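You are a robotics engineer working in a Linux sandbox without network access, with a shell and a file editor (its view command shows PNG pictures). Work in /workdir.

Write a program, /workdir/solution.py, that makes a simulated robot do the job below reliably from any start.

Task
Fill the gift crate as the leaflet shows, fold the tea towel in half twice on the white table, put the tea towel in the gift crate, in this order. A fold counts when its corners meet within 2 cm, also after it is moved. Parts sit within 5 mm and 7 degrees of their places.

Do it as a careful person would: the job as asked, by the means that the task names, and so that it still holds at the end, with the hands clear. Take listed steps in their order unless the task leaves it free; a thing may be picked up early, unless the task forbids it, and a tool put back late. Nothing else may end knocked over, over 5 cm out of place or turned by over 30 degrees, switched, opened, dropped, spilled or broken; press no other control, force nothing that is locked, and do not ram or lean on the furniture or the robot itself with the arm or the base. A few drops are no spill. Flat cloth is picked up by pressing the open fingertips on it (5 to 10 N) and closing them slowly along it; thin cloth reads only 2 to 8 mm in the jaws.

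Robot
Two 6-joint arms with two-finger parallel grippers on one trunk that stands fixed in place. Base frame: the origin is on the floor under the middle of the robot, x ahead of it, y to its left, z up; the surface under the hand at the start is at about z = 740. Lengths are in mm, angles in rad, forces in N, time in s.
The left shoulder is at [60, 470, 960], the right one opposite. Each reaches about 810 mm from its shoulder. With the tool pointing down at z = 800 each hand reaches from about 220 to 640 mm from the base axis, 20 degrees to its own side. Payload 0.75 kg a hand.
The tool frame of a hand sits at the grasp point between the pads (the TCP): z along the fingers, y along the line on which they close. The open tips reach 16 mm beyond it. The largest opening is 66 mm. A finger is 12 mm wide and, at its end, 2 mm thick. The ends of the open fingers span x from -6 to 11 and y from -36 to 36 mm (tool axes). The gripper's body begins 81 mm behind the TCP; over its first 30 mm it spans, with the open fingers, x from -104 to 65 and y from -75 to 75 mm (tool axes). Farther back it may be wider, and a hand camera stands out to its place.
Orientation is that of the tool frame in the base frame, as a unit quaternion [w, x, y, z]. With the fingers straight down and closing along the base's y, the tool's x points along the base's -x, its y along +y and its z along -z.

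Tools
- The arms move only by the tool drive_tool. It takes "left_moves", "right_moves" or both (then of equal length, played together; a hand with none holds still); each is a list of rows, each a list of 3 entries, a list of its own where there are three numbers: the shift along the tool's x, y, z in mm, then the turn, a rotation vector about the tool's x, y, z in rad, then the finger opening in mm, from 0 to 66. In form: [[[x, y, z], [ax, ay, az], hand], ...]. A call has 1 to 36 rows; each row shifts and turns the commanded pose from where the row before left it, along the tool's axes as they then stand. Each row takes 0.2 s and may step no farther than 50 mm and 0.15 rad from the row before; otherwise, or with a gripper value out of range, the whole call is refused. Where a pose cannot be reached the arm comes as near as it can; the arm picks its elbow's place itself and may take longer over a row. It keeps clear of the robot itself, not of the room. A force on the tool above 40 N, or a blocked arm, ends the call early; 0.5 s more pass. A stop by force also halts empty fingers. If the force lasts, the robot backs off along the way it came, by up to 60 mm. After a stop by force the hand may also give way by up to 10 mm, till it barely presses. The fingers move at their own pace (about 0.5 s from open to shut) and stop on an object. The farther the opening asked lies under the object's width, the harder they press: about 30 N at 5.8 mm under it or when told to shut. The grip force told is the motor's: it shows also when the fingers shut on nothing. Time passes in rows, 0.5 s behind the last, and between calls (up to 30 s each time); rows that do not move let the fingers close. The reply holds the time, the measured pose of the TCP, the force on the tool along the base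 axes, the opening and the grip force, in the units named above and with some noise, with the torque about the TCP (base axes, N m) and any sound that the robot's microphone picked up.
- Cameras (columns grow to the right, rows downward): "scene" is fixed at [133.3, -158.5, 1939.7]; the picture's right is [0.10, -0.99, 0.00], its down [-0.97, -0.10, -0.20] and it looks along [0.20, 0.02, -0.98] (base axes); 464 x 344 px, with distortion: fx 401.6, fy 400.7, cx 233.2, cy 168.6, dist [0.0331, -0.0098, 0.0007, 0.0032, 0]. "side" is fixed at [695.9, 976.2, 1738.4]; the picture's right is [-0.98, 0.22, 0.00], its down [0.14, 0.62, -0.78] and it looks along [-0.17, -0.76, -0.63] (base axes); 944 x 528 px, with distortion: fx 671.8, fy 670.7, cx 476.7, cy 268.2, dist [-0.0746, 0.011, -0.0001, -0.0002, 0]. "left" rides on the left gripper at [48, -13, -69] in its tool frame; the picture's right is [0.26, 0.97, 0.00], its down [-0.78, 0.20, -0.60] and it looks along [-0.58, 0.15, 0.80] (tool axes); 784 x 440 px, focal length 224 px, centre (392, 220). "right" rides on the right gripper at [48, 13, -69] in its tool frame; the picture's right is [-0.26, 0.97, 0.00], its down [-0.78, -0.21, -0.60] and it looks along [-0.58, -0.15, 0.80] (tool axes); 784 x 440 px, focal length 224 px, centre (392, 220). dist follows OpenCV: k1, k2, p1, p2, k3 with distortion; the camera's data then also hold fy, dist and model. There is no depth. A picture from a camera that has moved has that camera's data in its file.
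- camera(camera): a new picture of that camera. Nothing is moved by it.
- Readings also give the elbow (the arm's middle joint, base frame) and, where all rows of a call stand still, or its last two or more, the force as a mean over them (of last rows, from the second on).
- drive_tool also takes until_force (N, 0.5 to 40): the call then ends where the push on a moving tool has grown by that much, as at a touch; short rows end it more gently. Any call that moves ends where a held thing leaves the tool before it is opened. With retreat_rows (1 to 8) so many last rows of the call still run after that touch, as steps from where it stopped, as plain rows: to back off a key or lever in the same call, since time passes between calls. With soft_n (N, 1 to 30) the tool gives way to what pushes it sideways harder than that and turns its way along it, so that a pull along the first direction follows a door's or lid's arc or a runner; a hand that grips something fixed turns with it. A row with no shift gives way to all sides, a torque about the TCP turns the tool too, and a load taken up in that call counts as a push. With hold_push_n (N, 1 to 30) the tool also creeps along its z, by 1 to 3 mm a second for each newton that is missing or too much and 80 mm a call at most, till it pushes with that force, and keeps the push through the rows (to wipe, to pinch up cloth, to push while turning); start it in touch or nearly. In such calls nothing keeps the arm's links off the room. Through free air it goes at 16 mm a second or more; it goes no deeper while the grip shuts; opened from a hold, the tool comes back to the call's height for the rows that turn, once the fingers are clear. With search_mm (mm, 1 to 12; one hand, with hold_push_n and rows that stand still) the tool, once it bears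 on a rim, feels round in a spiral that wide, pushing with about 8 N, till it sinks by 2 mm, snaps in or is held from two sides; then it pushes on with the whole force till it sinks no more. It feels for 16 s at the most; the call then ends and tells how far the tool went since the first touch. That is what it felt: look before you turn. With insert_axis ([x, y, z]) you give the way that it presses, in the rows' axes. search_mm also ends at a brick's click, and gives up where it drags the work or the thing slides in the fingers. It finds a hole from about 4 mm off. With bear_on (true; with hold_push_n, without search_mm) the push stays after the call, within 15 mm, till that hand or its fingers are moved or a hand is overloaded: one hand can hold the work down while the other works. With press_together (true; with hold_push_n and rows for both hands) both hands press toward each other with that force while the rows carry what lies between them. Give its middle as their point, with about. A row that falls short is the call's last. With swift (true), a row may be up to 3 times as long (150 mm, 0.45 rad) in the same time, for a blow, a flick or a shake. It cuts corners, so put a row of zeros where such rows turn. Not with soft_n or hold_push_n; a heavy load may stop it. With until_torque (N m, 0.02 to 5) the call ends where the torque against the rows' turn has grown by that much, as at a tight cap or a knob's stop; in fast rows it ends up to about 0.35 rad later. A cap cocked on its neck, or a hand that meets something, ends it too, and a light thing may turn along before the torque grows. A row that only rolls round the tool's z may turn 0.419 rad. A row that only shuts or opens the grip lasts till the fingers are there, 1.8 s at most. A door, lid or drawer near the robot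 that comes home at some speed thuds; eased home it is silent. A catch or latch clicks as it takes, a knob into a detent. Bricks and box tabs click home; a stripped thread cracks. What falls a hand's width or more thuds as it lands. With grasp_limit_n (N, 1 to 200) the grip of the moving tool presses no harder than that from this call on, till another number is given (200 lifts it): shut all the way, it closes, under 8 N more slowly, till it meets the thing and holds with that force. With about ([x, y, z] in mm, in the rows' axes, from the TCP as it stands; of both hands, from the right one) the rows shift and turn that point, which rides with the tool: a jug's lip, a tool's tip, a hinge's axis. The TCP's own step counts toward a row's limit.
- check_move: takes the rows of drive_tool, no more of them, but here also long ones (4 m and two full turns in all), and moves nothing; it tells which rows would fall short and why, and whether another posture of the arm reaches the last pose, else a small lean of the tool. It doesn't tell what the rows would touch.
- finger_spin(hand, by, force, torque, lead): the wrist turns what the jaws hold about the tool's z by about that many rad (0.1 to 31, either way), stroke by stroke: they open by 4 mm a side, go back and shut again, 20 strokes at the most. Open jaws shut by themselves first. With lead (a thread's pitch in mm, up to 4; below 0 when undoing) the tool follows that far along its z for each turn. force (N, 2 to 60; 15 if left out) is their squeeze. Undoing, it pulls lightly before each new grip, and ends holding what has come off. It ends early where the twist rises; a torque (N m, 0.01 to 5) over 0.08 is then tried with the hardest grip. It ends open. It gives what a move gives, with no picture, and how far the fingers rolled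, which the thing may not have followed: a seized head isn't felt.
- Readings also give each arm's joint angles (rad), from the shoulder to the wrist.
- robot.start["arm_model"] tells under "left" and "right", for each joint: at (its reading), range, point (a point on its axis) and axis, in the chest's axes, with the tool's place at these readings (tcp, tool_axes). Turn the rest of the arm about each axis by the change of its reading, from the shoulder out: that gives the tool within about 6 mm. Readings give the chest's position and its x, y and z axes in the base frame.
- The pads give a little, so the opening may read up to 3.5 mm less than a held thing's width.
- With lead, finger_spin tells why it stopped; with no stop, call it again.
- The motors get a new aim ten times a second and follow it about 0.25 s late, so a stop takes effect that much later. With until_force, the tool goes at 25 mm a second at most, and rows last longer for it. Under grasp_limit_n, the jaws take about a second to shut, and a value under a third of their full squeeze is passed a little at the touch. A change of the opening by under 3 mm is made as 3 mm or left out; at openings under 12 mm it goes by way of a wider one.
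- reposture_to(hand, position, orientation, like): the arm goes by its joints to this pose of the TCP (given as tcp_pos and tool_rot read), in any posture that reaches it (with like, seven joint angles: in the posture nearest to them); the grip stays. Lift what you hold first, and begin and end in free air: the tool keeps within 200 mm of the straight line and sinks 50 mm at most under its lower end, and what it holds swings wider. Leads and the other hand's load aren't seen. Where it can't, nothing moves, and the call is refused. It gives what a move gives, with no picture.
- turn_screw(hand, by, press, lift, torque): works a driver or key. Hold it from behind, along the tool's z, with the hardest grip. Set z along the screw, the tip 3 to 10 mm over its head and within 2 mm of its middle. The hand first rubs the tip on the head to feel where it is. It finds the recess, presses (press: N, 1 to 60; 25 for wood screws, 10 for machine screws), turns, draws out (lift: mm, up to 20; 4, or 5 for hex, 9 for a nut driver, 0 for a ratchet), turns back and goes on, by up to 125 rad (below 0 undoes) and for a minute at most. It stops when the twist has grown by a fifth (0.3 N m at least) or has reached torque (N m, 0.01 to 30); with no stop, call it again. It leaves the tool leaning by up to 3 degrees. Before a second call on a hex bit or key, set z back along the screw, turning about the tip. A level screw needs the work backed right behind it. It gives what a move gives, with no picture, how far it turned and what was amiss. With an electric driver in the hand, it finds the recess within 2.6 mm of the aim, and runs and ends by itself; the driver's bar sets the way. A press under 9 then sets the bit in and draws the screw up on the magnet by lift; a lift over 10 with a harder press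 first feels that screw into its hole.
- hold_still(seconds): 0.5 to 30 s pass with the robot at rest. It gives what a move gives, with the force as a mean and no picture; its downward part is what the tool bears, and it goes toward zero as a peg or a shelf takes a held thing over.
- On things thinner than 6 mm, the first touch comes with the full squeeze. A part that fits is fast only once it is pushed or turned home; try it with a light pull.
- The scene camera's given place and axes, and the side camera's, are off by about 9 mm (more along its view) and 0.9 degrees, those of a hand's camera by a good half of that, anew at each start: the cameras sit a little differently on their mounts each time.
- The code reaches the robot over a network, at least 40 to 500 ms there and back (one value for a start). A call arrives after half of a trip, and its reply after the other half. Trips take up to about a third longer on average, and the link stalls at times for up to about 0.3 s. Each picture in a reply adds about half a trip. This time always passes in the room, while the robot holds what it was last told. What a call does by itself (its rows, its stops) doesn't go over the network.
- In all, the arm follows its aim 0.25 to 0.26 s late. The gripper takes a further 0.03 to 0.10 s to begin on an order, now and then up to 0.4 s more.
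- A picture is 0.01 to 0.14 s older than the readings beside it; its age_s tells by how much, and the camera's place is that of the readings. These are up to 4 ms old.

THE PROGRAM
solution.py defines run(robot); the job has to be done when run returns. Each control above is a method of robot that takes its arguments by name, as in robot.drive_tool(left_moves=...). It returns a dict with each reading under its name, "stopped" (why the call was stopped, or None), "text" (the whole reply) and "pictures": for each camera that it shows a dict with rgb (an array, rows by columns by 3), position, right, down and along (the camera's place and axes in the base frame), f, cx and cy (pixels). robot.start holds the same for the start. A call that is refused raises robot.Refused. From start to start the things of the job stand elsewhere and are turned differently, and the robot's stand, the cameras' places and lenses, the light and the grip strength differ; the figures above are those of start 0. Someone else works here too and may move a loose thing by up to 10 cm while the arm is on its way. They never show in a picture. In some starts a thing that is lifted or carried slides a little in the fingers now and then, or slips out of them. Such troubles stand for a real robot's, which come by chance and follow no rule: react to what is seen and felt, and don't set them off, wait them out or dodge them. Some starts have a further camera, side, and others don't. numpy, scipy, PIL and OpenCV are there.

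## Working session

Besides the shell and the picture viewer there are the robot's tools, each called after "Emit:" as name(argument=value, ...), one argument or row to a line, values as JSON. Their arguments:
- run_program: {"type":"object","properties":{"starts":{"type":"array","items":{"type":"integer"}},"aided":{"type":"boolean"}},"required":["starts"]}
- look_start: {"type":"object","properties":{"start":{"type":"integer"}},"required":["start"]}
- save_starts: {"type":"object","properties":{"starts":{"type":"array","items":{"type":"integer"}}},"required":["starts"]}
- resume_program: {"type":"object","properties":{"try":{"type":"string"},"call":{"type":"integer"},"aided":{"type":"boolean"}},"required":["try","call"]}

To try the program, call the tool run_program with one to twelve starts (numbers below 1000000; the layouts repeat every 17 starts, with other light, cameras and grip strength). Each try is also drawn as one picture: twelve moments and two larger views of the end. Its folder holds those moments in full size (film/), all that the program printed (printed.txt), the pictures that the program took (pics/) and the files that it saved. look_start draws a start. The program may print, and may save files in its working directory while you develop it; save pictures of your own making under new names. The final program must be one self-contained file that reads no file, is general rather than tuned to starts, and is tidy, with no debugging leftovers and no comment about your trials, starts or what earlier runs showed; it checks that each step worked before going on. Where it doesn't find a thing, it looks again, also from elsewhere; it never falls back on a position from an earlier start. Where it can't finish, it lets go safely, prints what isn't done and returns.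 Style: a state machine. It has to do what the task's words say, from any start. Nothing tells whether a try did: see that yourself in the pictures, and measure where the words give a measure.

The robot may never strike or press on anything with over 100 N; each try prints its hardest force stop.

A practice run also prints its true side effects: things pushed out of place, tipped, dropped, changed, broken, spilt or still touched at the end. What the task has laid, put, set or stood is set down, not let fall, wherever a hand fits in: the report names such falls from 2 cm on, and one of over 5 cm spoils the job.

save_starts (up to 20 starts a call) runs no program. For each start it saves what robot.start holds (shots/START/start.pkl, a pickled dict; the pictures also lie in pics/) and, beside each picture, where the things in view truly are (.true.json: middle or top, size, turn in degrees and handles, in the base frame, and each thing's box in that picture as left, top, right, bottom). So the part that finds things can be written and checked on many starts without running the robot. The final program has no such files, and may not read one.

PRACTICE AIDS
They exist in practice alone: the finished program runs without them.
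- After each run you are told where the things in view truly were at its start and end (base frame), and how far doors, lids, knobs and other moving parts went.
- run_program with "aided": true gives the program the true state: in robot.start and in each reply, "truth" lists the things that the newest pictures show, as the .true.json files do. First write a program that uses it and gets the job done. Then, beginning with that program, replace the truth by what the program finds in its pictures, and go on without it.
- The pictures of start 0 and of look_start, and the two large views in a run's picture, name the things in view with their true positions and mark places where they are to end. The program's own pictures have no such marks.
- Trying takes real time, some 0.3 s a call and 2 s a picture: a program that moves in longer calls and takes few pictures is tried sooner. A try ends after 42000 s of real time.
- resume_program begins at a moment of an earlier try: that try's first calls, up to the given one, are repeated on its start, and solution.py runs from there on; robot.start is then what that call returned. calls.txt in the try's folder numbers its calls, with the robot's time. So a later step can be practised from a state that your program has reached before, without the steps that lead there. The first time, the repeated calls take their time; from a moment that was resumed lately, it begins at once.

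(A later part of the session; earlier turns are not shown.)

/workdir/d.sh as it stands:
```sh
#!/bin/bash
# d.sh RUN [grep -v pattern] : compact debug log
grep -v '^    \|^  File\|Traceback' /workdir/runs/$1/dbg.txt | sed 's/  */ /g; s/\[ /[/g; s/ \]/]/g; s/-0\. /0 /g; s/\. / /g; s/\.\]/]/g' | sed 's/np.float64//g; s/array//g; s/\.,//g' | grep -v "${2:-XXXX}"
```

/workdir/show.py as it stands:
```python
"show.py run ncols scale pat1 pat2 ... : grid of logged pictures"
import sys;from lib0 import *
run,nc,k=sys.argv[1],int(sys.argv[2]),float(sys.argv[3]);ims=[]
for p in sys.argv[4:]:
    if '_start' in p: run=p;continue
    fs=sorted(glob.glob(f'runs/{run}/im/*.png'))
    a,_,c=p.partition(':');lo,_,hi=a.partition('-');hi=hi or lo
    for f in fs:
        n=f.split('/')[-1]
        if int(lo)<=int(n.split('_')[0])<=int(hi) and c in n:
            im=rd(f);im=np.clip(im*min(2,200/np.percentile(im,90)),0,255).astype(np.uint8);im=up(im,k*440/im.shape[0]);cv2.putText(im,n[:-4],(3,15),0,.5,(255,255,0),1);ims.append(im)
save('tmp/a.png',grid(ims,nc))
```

Emit:
resume_program(
  try="022_start102",
  call=339,
  aided=true,
)

```text
start 102: the program ran to its end; ended at 624 s after 0 calls; force stops 0; side effects: tea towel is still touched; picture: runs/026_start102/film.png
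truly, at the start (base frame, mm): gift crate middle [435.0, -477.0, 760.0], turned 89.0 degrees; crate divider middle [405.0, 265.0, 767.0], turned -156.0 degrees; rhubarb sauce jar middle [480.0, -222.0, 768.0], turned 139.0 degrees; chia jam jar middle [489.0, -75.0, 768.0], turned 174.0 degrees; maple syrup jar middle [676.0, -356.0, 768.0], turned -68.0 degrees; chutney jar middle [568.0, -186.0, 768.0], turned 53.0 degrees; jam spoon middle [516.0, 164.0, 804.0], turned -68.0 degrees; syrup dipper middle [537.0, 112.0, 800.0], turned -68.0 degrees; tea towel middle [377.0, 31.0, 761.0], its own corners [[489.0, 39.0, 741.0], [388.0, 41.0, 741.0], [265.0, -34.0, 741.0], [336.0, 56.0, 791.0]], 18% lying open; white table top [530.0, -100.0, 740.0], turned 90.0 degrees; gift crate top [465.0, -477.0, 746.0], turned -91.0 degrees; slotted block middle [405.0, 265.0, 749.0], turned -66.0 degrees
truly, at the end (base frame, mm): gift crate middle [434.0, -483.0, 760.0], turned 90.0 degrees; crate divider middle [366.0, -484.0, 767.0], turned 90.0 degrees; rhubarb sauce jar middle [334.0, -550.0, 774.0], turned 112.0 degrees; chia jam jar middle [333.0, -496.0, 774.0], turned -5.0 degrees; maple syrup jar middle [335.0, -441.0, 774.0], turned 143.0 degrees; chutney jar middle [335.0, -385.0, 774.0], turned -21.0 degrees; jam spoon middle [347.0, -590.0, 798.0], turned 90.0 degrees; syrup dipper middle [318.0, -590.0, 795.0], turned -138.0 degrees; tea towel middle [442.0, 33.0, 787.0], its own corners [[252.0, -100.0, 741.0], [272.0, 192.0, 746.0], [540.0, 159.0, 870.0], [540.0, -99.0, 871.0]], 72% lying open; gift crate top [464.0, -483.0, 746.0], turned -90.0 degrees; spoon holder middle [527.0, 139.0, 760.0], turned -69.0 degrees; gift crate leaflet middle [739.0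, -25.0, 873.0], turned -90.0 degrees; slotted block middle [405.0, 265.0, 749.0], turned -65.0 degrees; light switch rocker middle [834.0, 150.0, 1243.0], turned to 7.0 degrees (shut -7.0, open 7.0)
truly, parts that move: light switch rocker turns from -7 (shut) to 7 (open) degrees: 7 at the start, 7 to 7 on the way, 7 at the end
began 04:53:59
EOFError('Ran out of input')
ended 04:53:59 real 0 cpu 1 sim 623.9
```

```bash
cd /workdir; R=$(ls runs | tail -1); echo $R; ./d.sh $R ' off \|route' | cut -c1-200; python3 show.py $R 4 0.6 4-120
```

```text
026_start102
EOFError: Ran out of input
Traceback (most recent call last):
  File "/workdir/show.py", line 12, in <module>
    save('tmp/a.png',grid(ims,nc))
                     ~~~~^^^^^^^^
  File "/workdir/lib0.py", line 11, in grid
    h=max(i.shape[0] for i in ims);w=max(i.shape[1] for i in ims)
ValueError: max() iterable argument is empty
```

View /workdir/tmp/a.png

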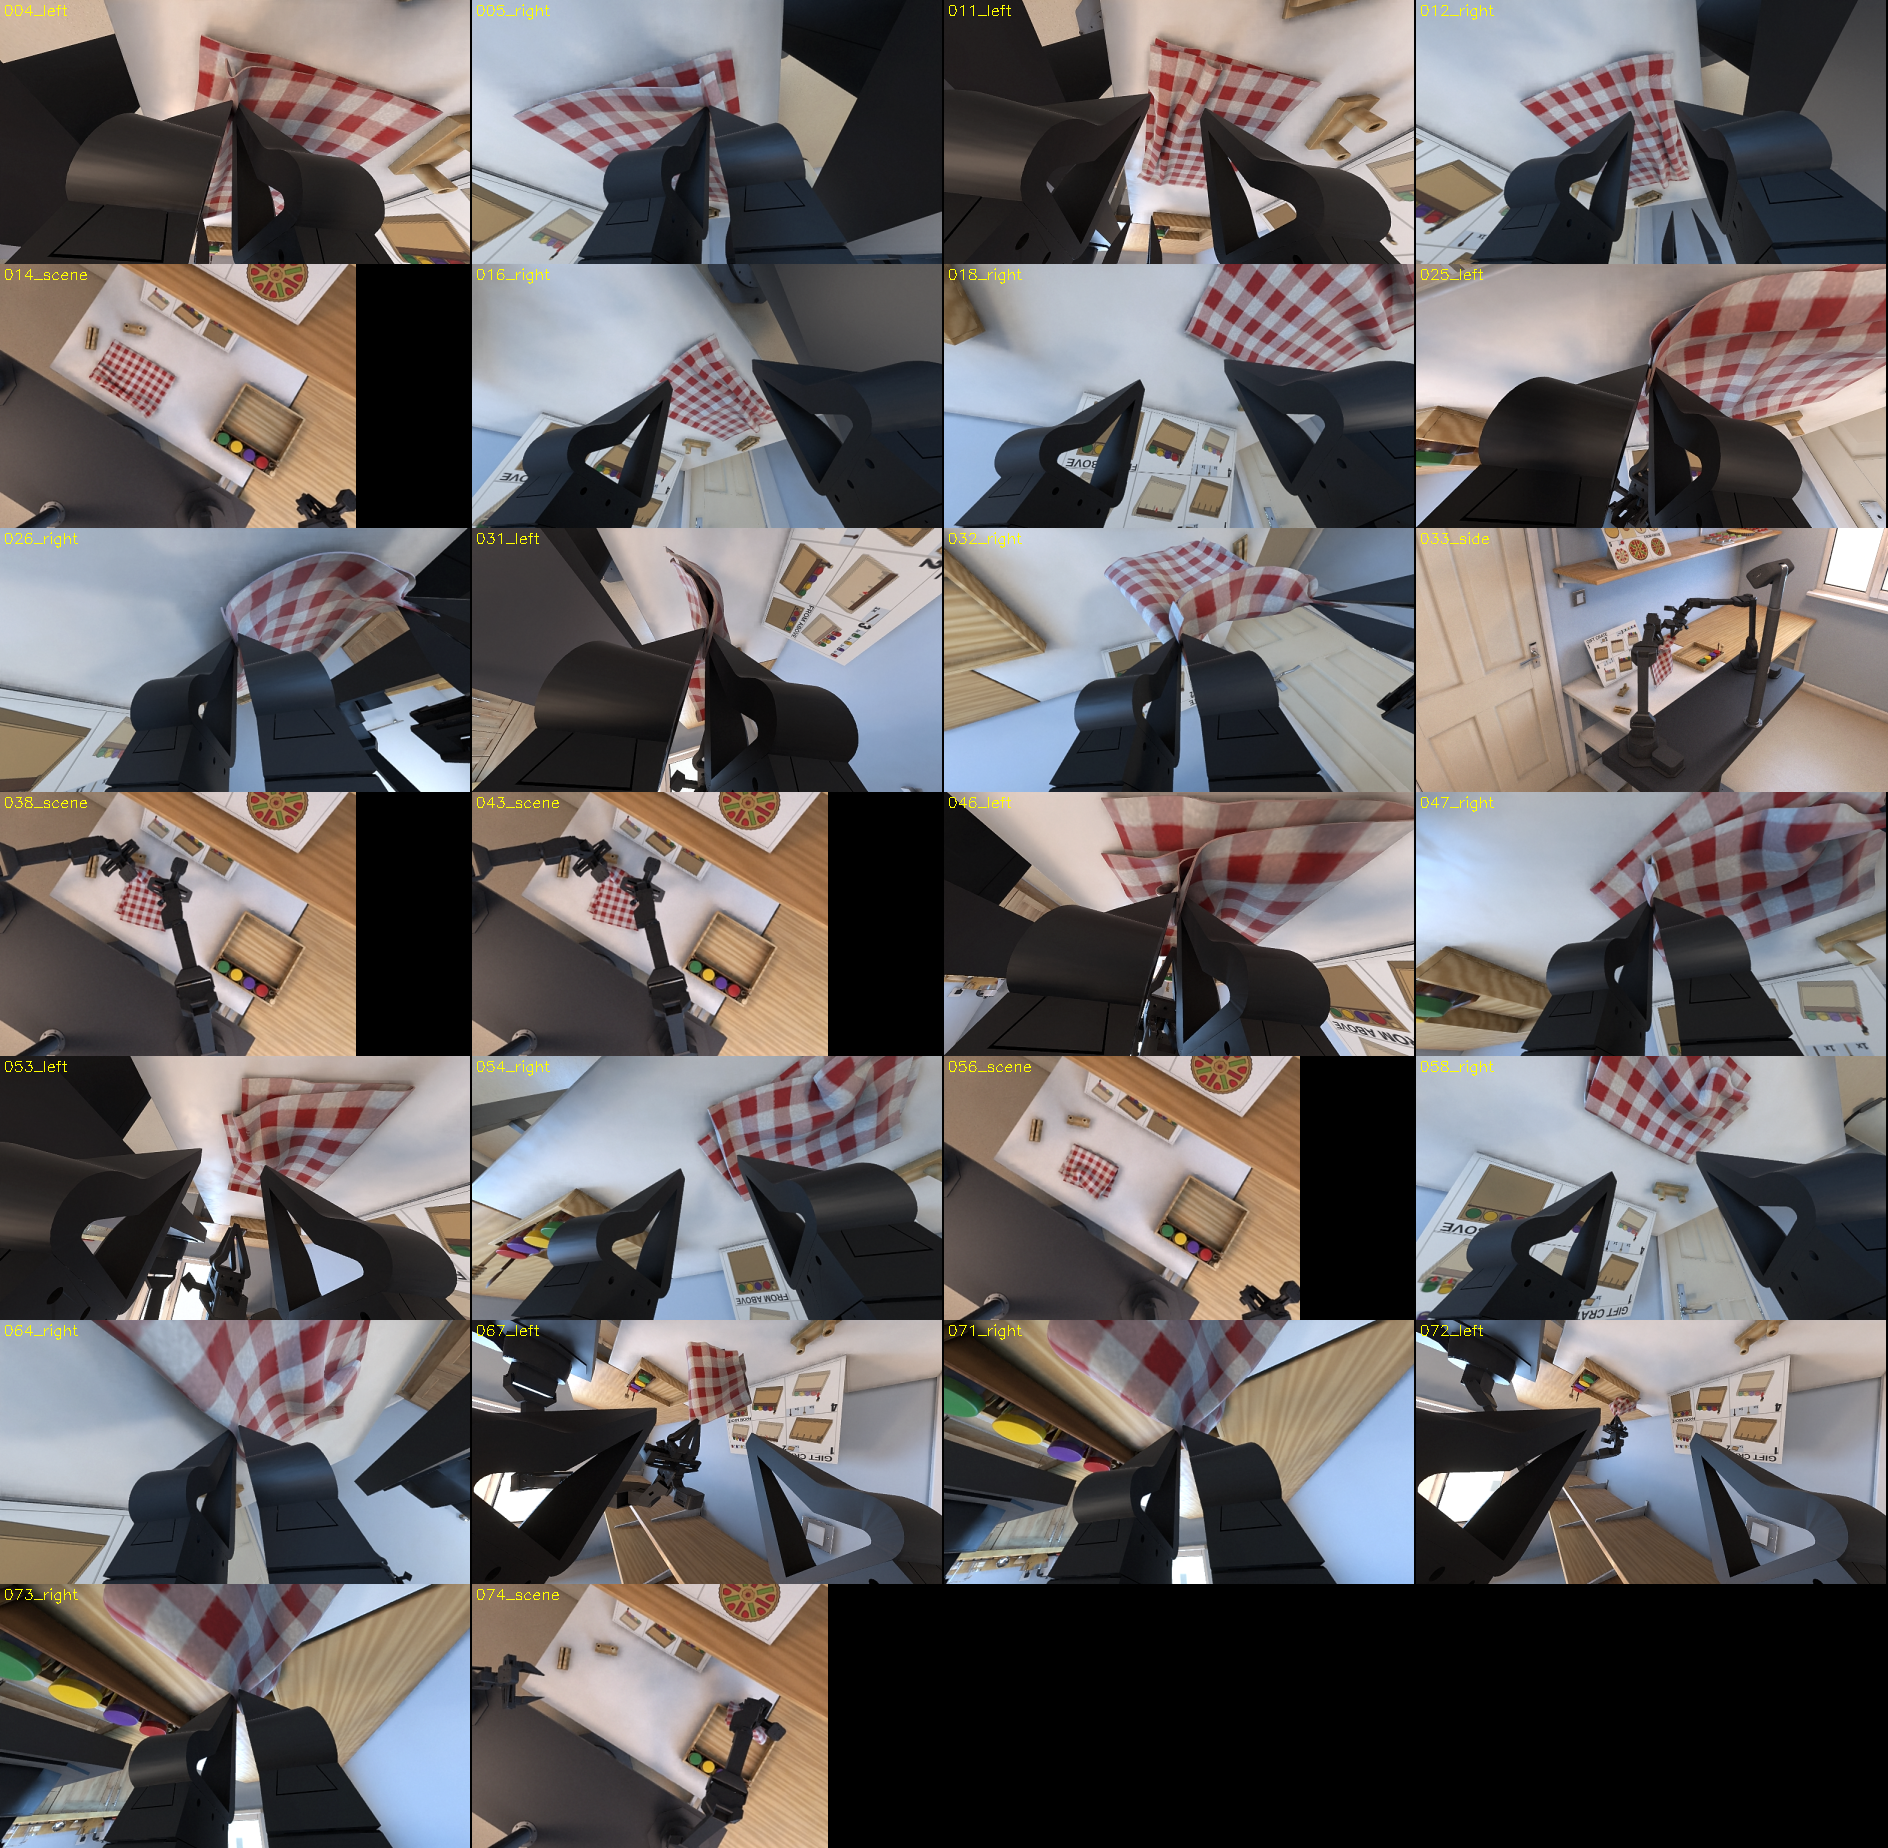

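```bash
cd /workdir && ls && wc -l src/*.py exp/*.py && cat build.sh && cat exp/res1.py && cat exp/dev.py
```

```text
build.sh
d.sh
ed.py
exp
lib0.py
pics
runs
shots
show.py
solution.py
src
start0
tmp
   177 src/a_geom.py
   240 src/b_view.py
   215 src/c_arm.py
   208 src/d_rig.py
   231 src/e_models.py
   182 src/f_plan.py
   264 src/g_bench.py
   366 src/h_fill.py
   555 src/i_towel.py
   122 src/j_job.py
    22 exp/aid.py
    84 exp/core0.py
    35 exp/crate0.py
    83 exp/dev.py
    46 exp/e1.py
    23 exp/e2.py
    16 exp/e3.py
     7 exp/e4.py
    13 exp/e5.py
    22 exp/e6.py
     3 exp/full.py
    42 exp/logger.py
    41 exp/p1.py
    40 exp/p2.py
    52 exp/p3.py
    51 exp/q1.py
     3 exp/res.py
    10 exp/res1.py
    11 exp/v1.py
    24 exp/v2.py
  3188 total
#!/bin/bash
# build.sh -> final solution (drops lines marked "# DEV"); build.sh exp/a.py ... -> dev build with logger
cd /workdir
if [ $# -eq 0 ]; then cat src/*.py | grep -v '# DEV$' > solution.py; else cat src/*.py exp/dev.py "$@" exp/logger.py > solution.py; fi
python3 -c "import solution"

def more(f, drag, middle, ahead, half):
    b = f.bench; b.look(); dbg('LOW', *apply(inv(b.crate), own()).round(), gaps())
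    drag([middle + 120 * UP], [middle - 60 * ahead + 290 * UP], [middle - (half + 45) * ahead + 290 * UP], rest=3, step=20)
    b.peek(f.left, tips(f.right) - 90 * UP, 380, lean=0.9)
    drag(*([middle + a * ahead + z * UP] for a, z in ((-half - 45, 190), (-half + 40, 130), (half - 25, 68), (half - 48, 28))))
    b.look(f.right)
def run(robot):
    Folder.rescue_towel = lambda self: State.DONE
    guarded(lambda: auto_restore(robot).run())

NAMES = {'red jar': 'rhubarb sauce jar', 'purple jar': 'chia jam jar', 'yellow jar': 'maple syrup jar', 'green jar': 'chutney jar', 'divider': 'crate divider', 'spoon': 'jam spoon', 'dipper': 'syrup dipper'}
def g6(g): return np.r_[g[:3], g[3:] / DEG].round(1)
def gs(g): return '%s/%d/w%d' % (apply(g.tool, TIP).round(), round(math.acos(-g.tool[2, 2]) / DEG), g.width)
def err(part, T):
    t = LOG.truth.get(NAMES.get(part.name))
    if not t: return '--'
    return np.r_[apply(T, part.model.high * UP / 2) - t['centre'], wrap(heading(T[:3, 0]) / DEG - t['yaw'], 180) * (part.turns is TWOFOLD), math.acos(min(1, T[2, 2])) / DEG, t['tilt']].round(1)
def seat_err(part):
    t, c = LOG.truth.get(NAMES.get(part.name)), LOG.truth.get('gift crate')
    if not t: return '--'
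    C = level(at_height(c['centre'], 740), c['yaw'] * DEG)
    return np.r_[apply(inv(C @ part.home), t['centre']) - part.model.high * UP / 2, wrap(t['yaw'] - c['yaw'], 180), t['tilt']].round(1)
def rel_err(b, part, T):
    t, c = LOG.truth.get(NAMES.get(part.name)), LOG.truth.get('gift crate')
    if not t: return '--'
    return (apply(inv(b.crate) @ T, part.model.high * UP / 2) - apply(inv(level(at_height(c['centre'], 740), c['yaw'] * DEG)), t['centre'])).round(1)
def own(): return np.array(LOG.truth['tea towel']['own_corners'])
def gaps(): C = own(); return [int(norm(C[i] - C[j])) for i, j in ((0, 3), (1, 2), (0, 1), (2, 3), (0, 2), (1, 3))]
def checkpoint(job):
    "save what is needed to resume"
    b = job.bench
    dbg('==', job.state.name)
    d = dict(state=job.state.name, err=[o.error for o in (b.scene, b.left, b.right)], seat=[a.seat for a in b.arms],
             arm=[(a.command, a.opening, a.aim, a.trim, a.play) for a in b.arms], crate=b.crate if CRATE in b.marks else None,
             fix=list(b.fixtures.values()), heap=b.heap and b.heap.parts[0], edges=b.edges,
             parts=[dict(p.__dict__, model=None, grips=None, turns=None, arm=p.arm and p.arm.side, grip=p.grip and p.grips.index(p.grip)) for p in b.parts + [b.block]],
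             part=job.packer.part and job.packer.part.name,
             folder={k: [tuple(c) for c in v] if k == 'corners' and v else v for k, v in job.folder.__dict__.items() if k not in ('bench', 'left', 'right', 'yaws', 'pinches')}, pinches={a.side: tuple(y) for a, y in job.folder.pinches.items()}, yaws={a.side: y for a, y in job.folder.yaws.items()})
    _cps[LOG.n] = d; _pk.dump(_cps, open('cp.pkl', 'wb'))
_cps = {}
def restore(robot, run, n):
    d = _pk.load(open('/workdir/runs/%s/cp.pkl' % run, 'rb'))[n]
    now = robot.start
    first = _pk.load(open('/workdir/shots/0/start.pkl', 'rb'))
    robot.start = first; job = Job(robot); b = job.bench; robot.start = dict(now, pictures=now.get('pictures') or {})
    b.survey = Survey()
    for o, e, s in zip((b.scene, b.left, b.right), d['err'], (SCENE_SPREAD, ARM_SPREAD, ARM_SPREAD)):
        o.error = e; b.survey.register(o, s); b.survey.add([o], lambda x, e=e, s=s: (x - e) / s * 30)
    for a, s, c in zip(b.arms, d['seat'], d['arm']):
        a.read(now if 'left_tcp_pos' in now else robot.hold_still(seconds=0.5)); a.seat = s; a.command, a.opening, a.aim, a.trim, a.play = c
    b.marks[CRATE] = m = b.survey.landmark(d['crate']); b.survey.add([m], lambda e: e / vec(.5, .5, .003))
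    b.fixtures = dict(zip((HOLDER, LEAFLET), d['fix'])); b.heap = None if d['heap'] is None else Solid(d['heap']); b.edges = d['edges']
    for p, q in zip(b.parts + [b.block], d['parts']):
        p.__dict__.update({k: v for k, v in q.items() if k in ('pose', 'last', 'in_hand', 'packed', 'home')})
        p.arm = q['arm'] and getattr(b, q['arm']); p.grip = None if q['grip'] is None else p.grips[min(q['grip'], len(p.grips) - 1)]
        if p.name == d['part']: job.packer.part = p
    job.folder.__dict__.update(d['folder']); job.folder.yaws = {getattr(b, k): v for k, v in d['yaws'].items()}
    job.folder.corners = [Corner(*c) for c in d['folder'].get('corners') or []]
    job.folder.pinches = {getattr(b, k): Pinch(*v) for k, v in d.get('pinches', {}).items()}
    for (k, (T, w)), p in zip(sorted(d.get('grips', {}).items()), FLAT_PINCHES):
        job.folder.pinches[getattr(b, k)] = p._replace(point=vec(1, 1, 0) * (6 + w / 2) - p.away * w / 2, opening=w)
    job.state = State[d['state']]
    return job
def guarded(f):
    try: f()
    except Exception as e:
        import traceback; dbg(traceback.format_exc()); print(repr(e)[:200])
def auto_restore(robot):
    import glob
    now = robot.start
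    for fn in sorted(glob.glob('/workdir/runs/0[2-9]*/cp.pkl')):
        cps = _pk.load(open(fn, 'rb')); f = open(fn.replace('cp.pkl', 'log.pkl'), 'rb'); last = hit = None
        while True:
            try: n, name, kw, r, t = _pk.load(f)
            except Exception: break
            last = r if 'left_tcp_pos' in r else last
            if n in cps and abs(last['time_s'] - now.get('time_s', last['time_s'])) < 4:
                if 'left_tcp_pos' not in now: now = robot.start = robot.hold_still(seconds=0.5)
                if all(norm(np.subtract(last[k], now[k])) < 1.2 for k in ('left_tcp_pos', 'right_tcp_pos')):
                    hit = n
        if hit is not None: dbg('restored', fn, hit); job = restore(robot, fn.split('/')[-2], hit); job.bench.look(); return job
FILM = 0
def film(f, paths):
    "play a pinch in pieces, with pictures"
    if FILM and len(paths[0].rows) > 13:
        for k in (7, 4, 3):
            heads = []
            for p in paths: h = copy.copy(p); h.rows, p.rows = p.rows[:k], p.rows[k:] or p.rows[-1:]; heads.append(h)
            f.play(*heads); [f.bench.look(p.arm) for p in paths]; dbg('   film', *[(p.arm.width, tips(p.arm).round(1), round(p.arm.force[2])) for p in paths], *own())
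def side_view():
    with contextlib.suppress(Exception): LOG.camera(camera='side')
def more(*a): pass
```

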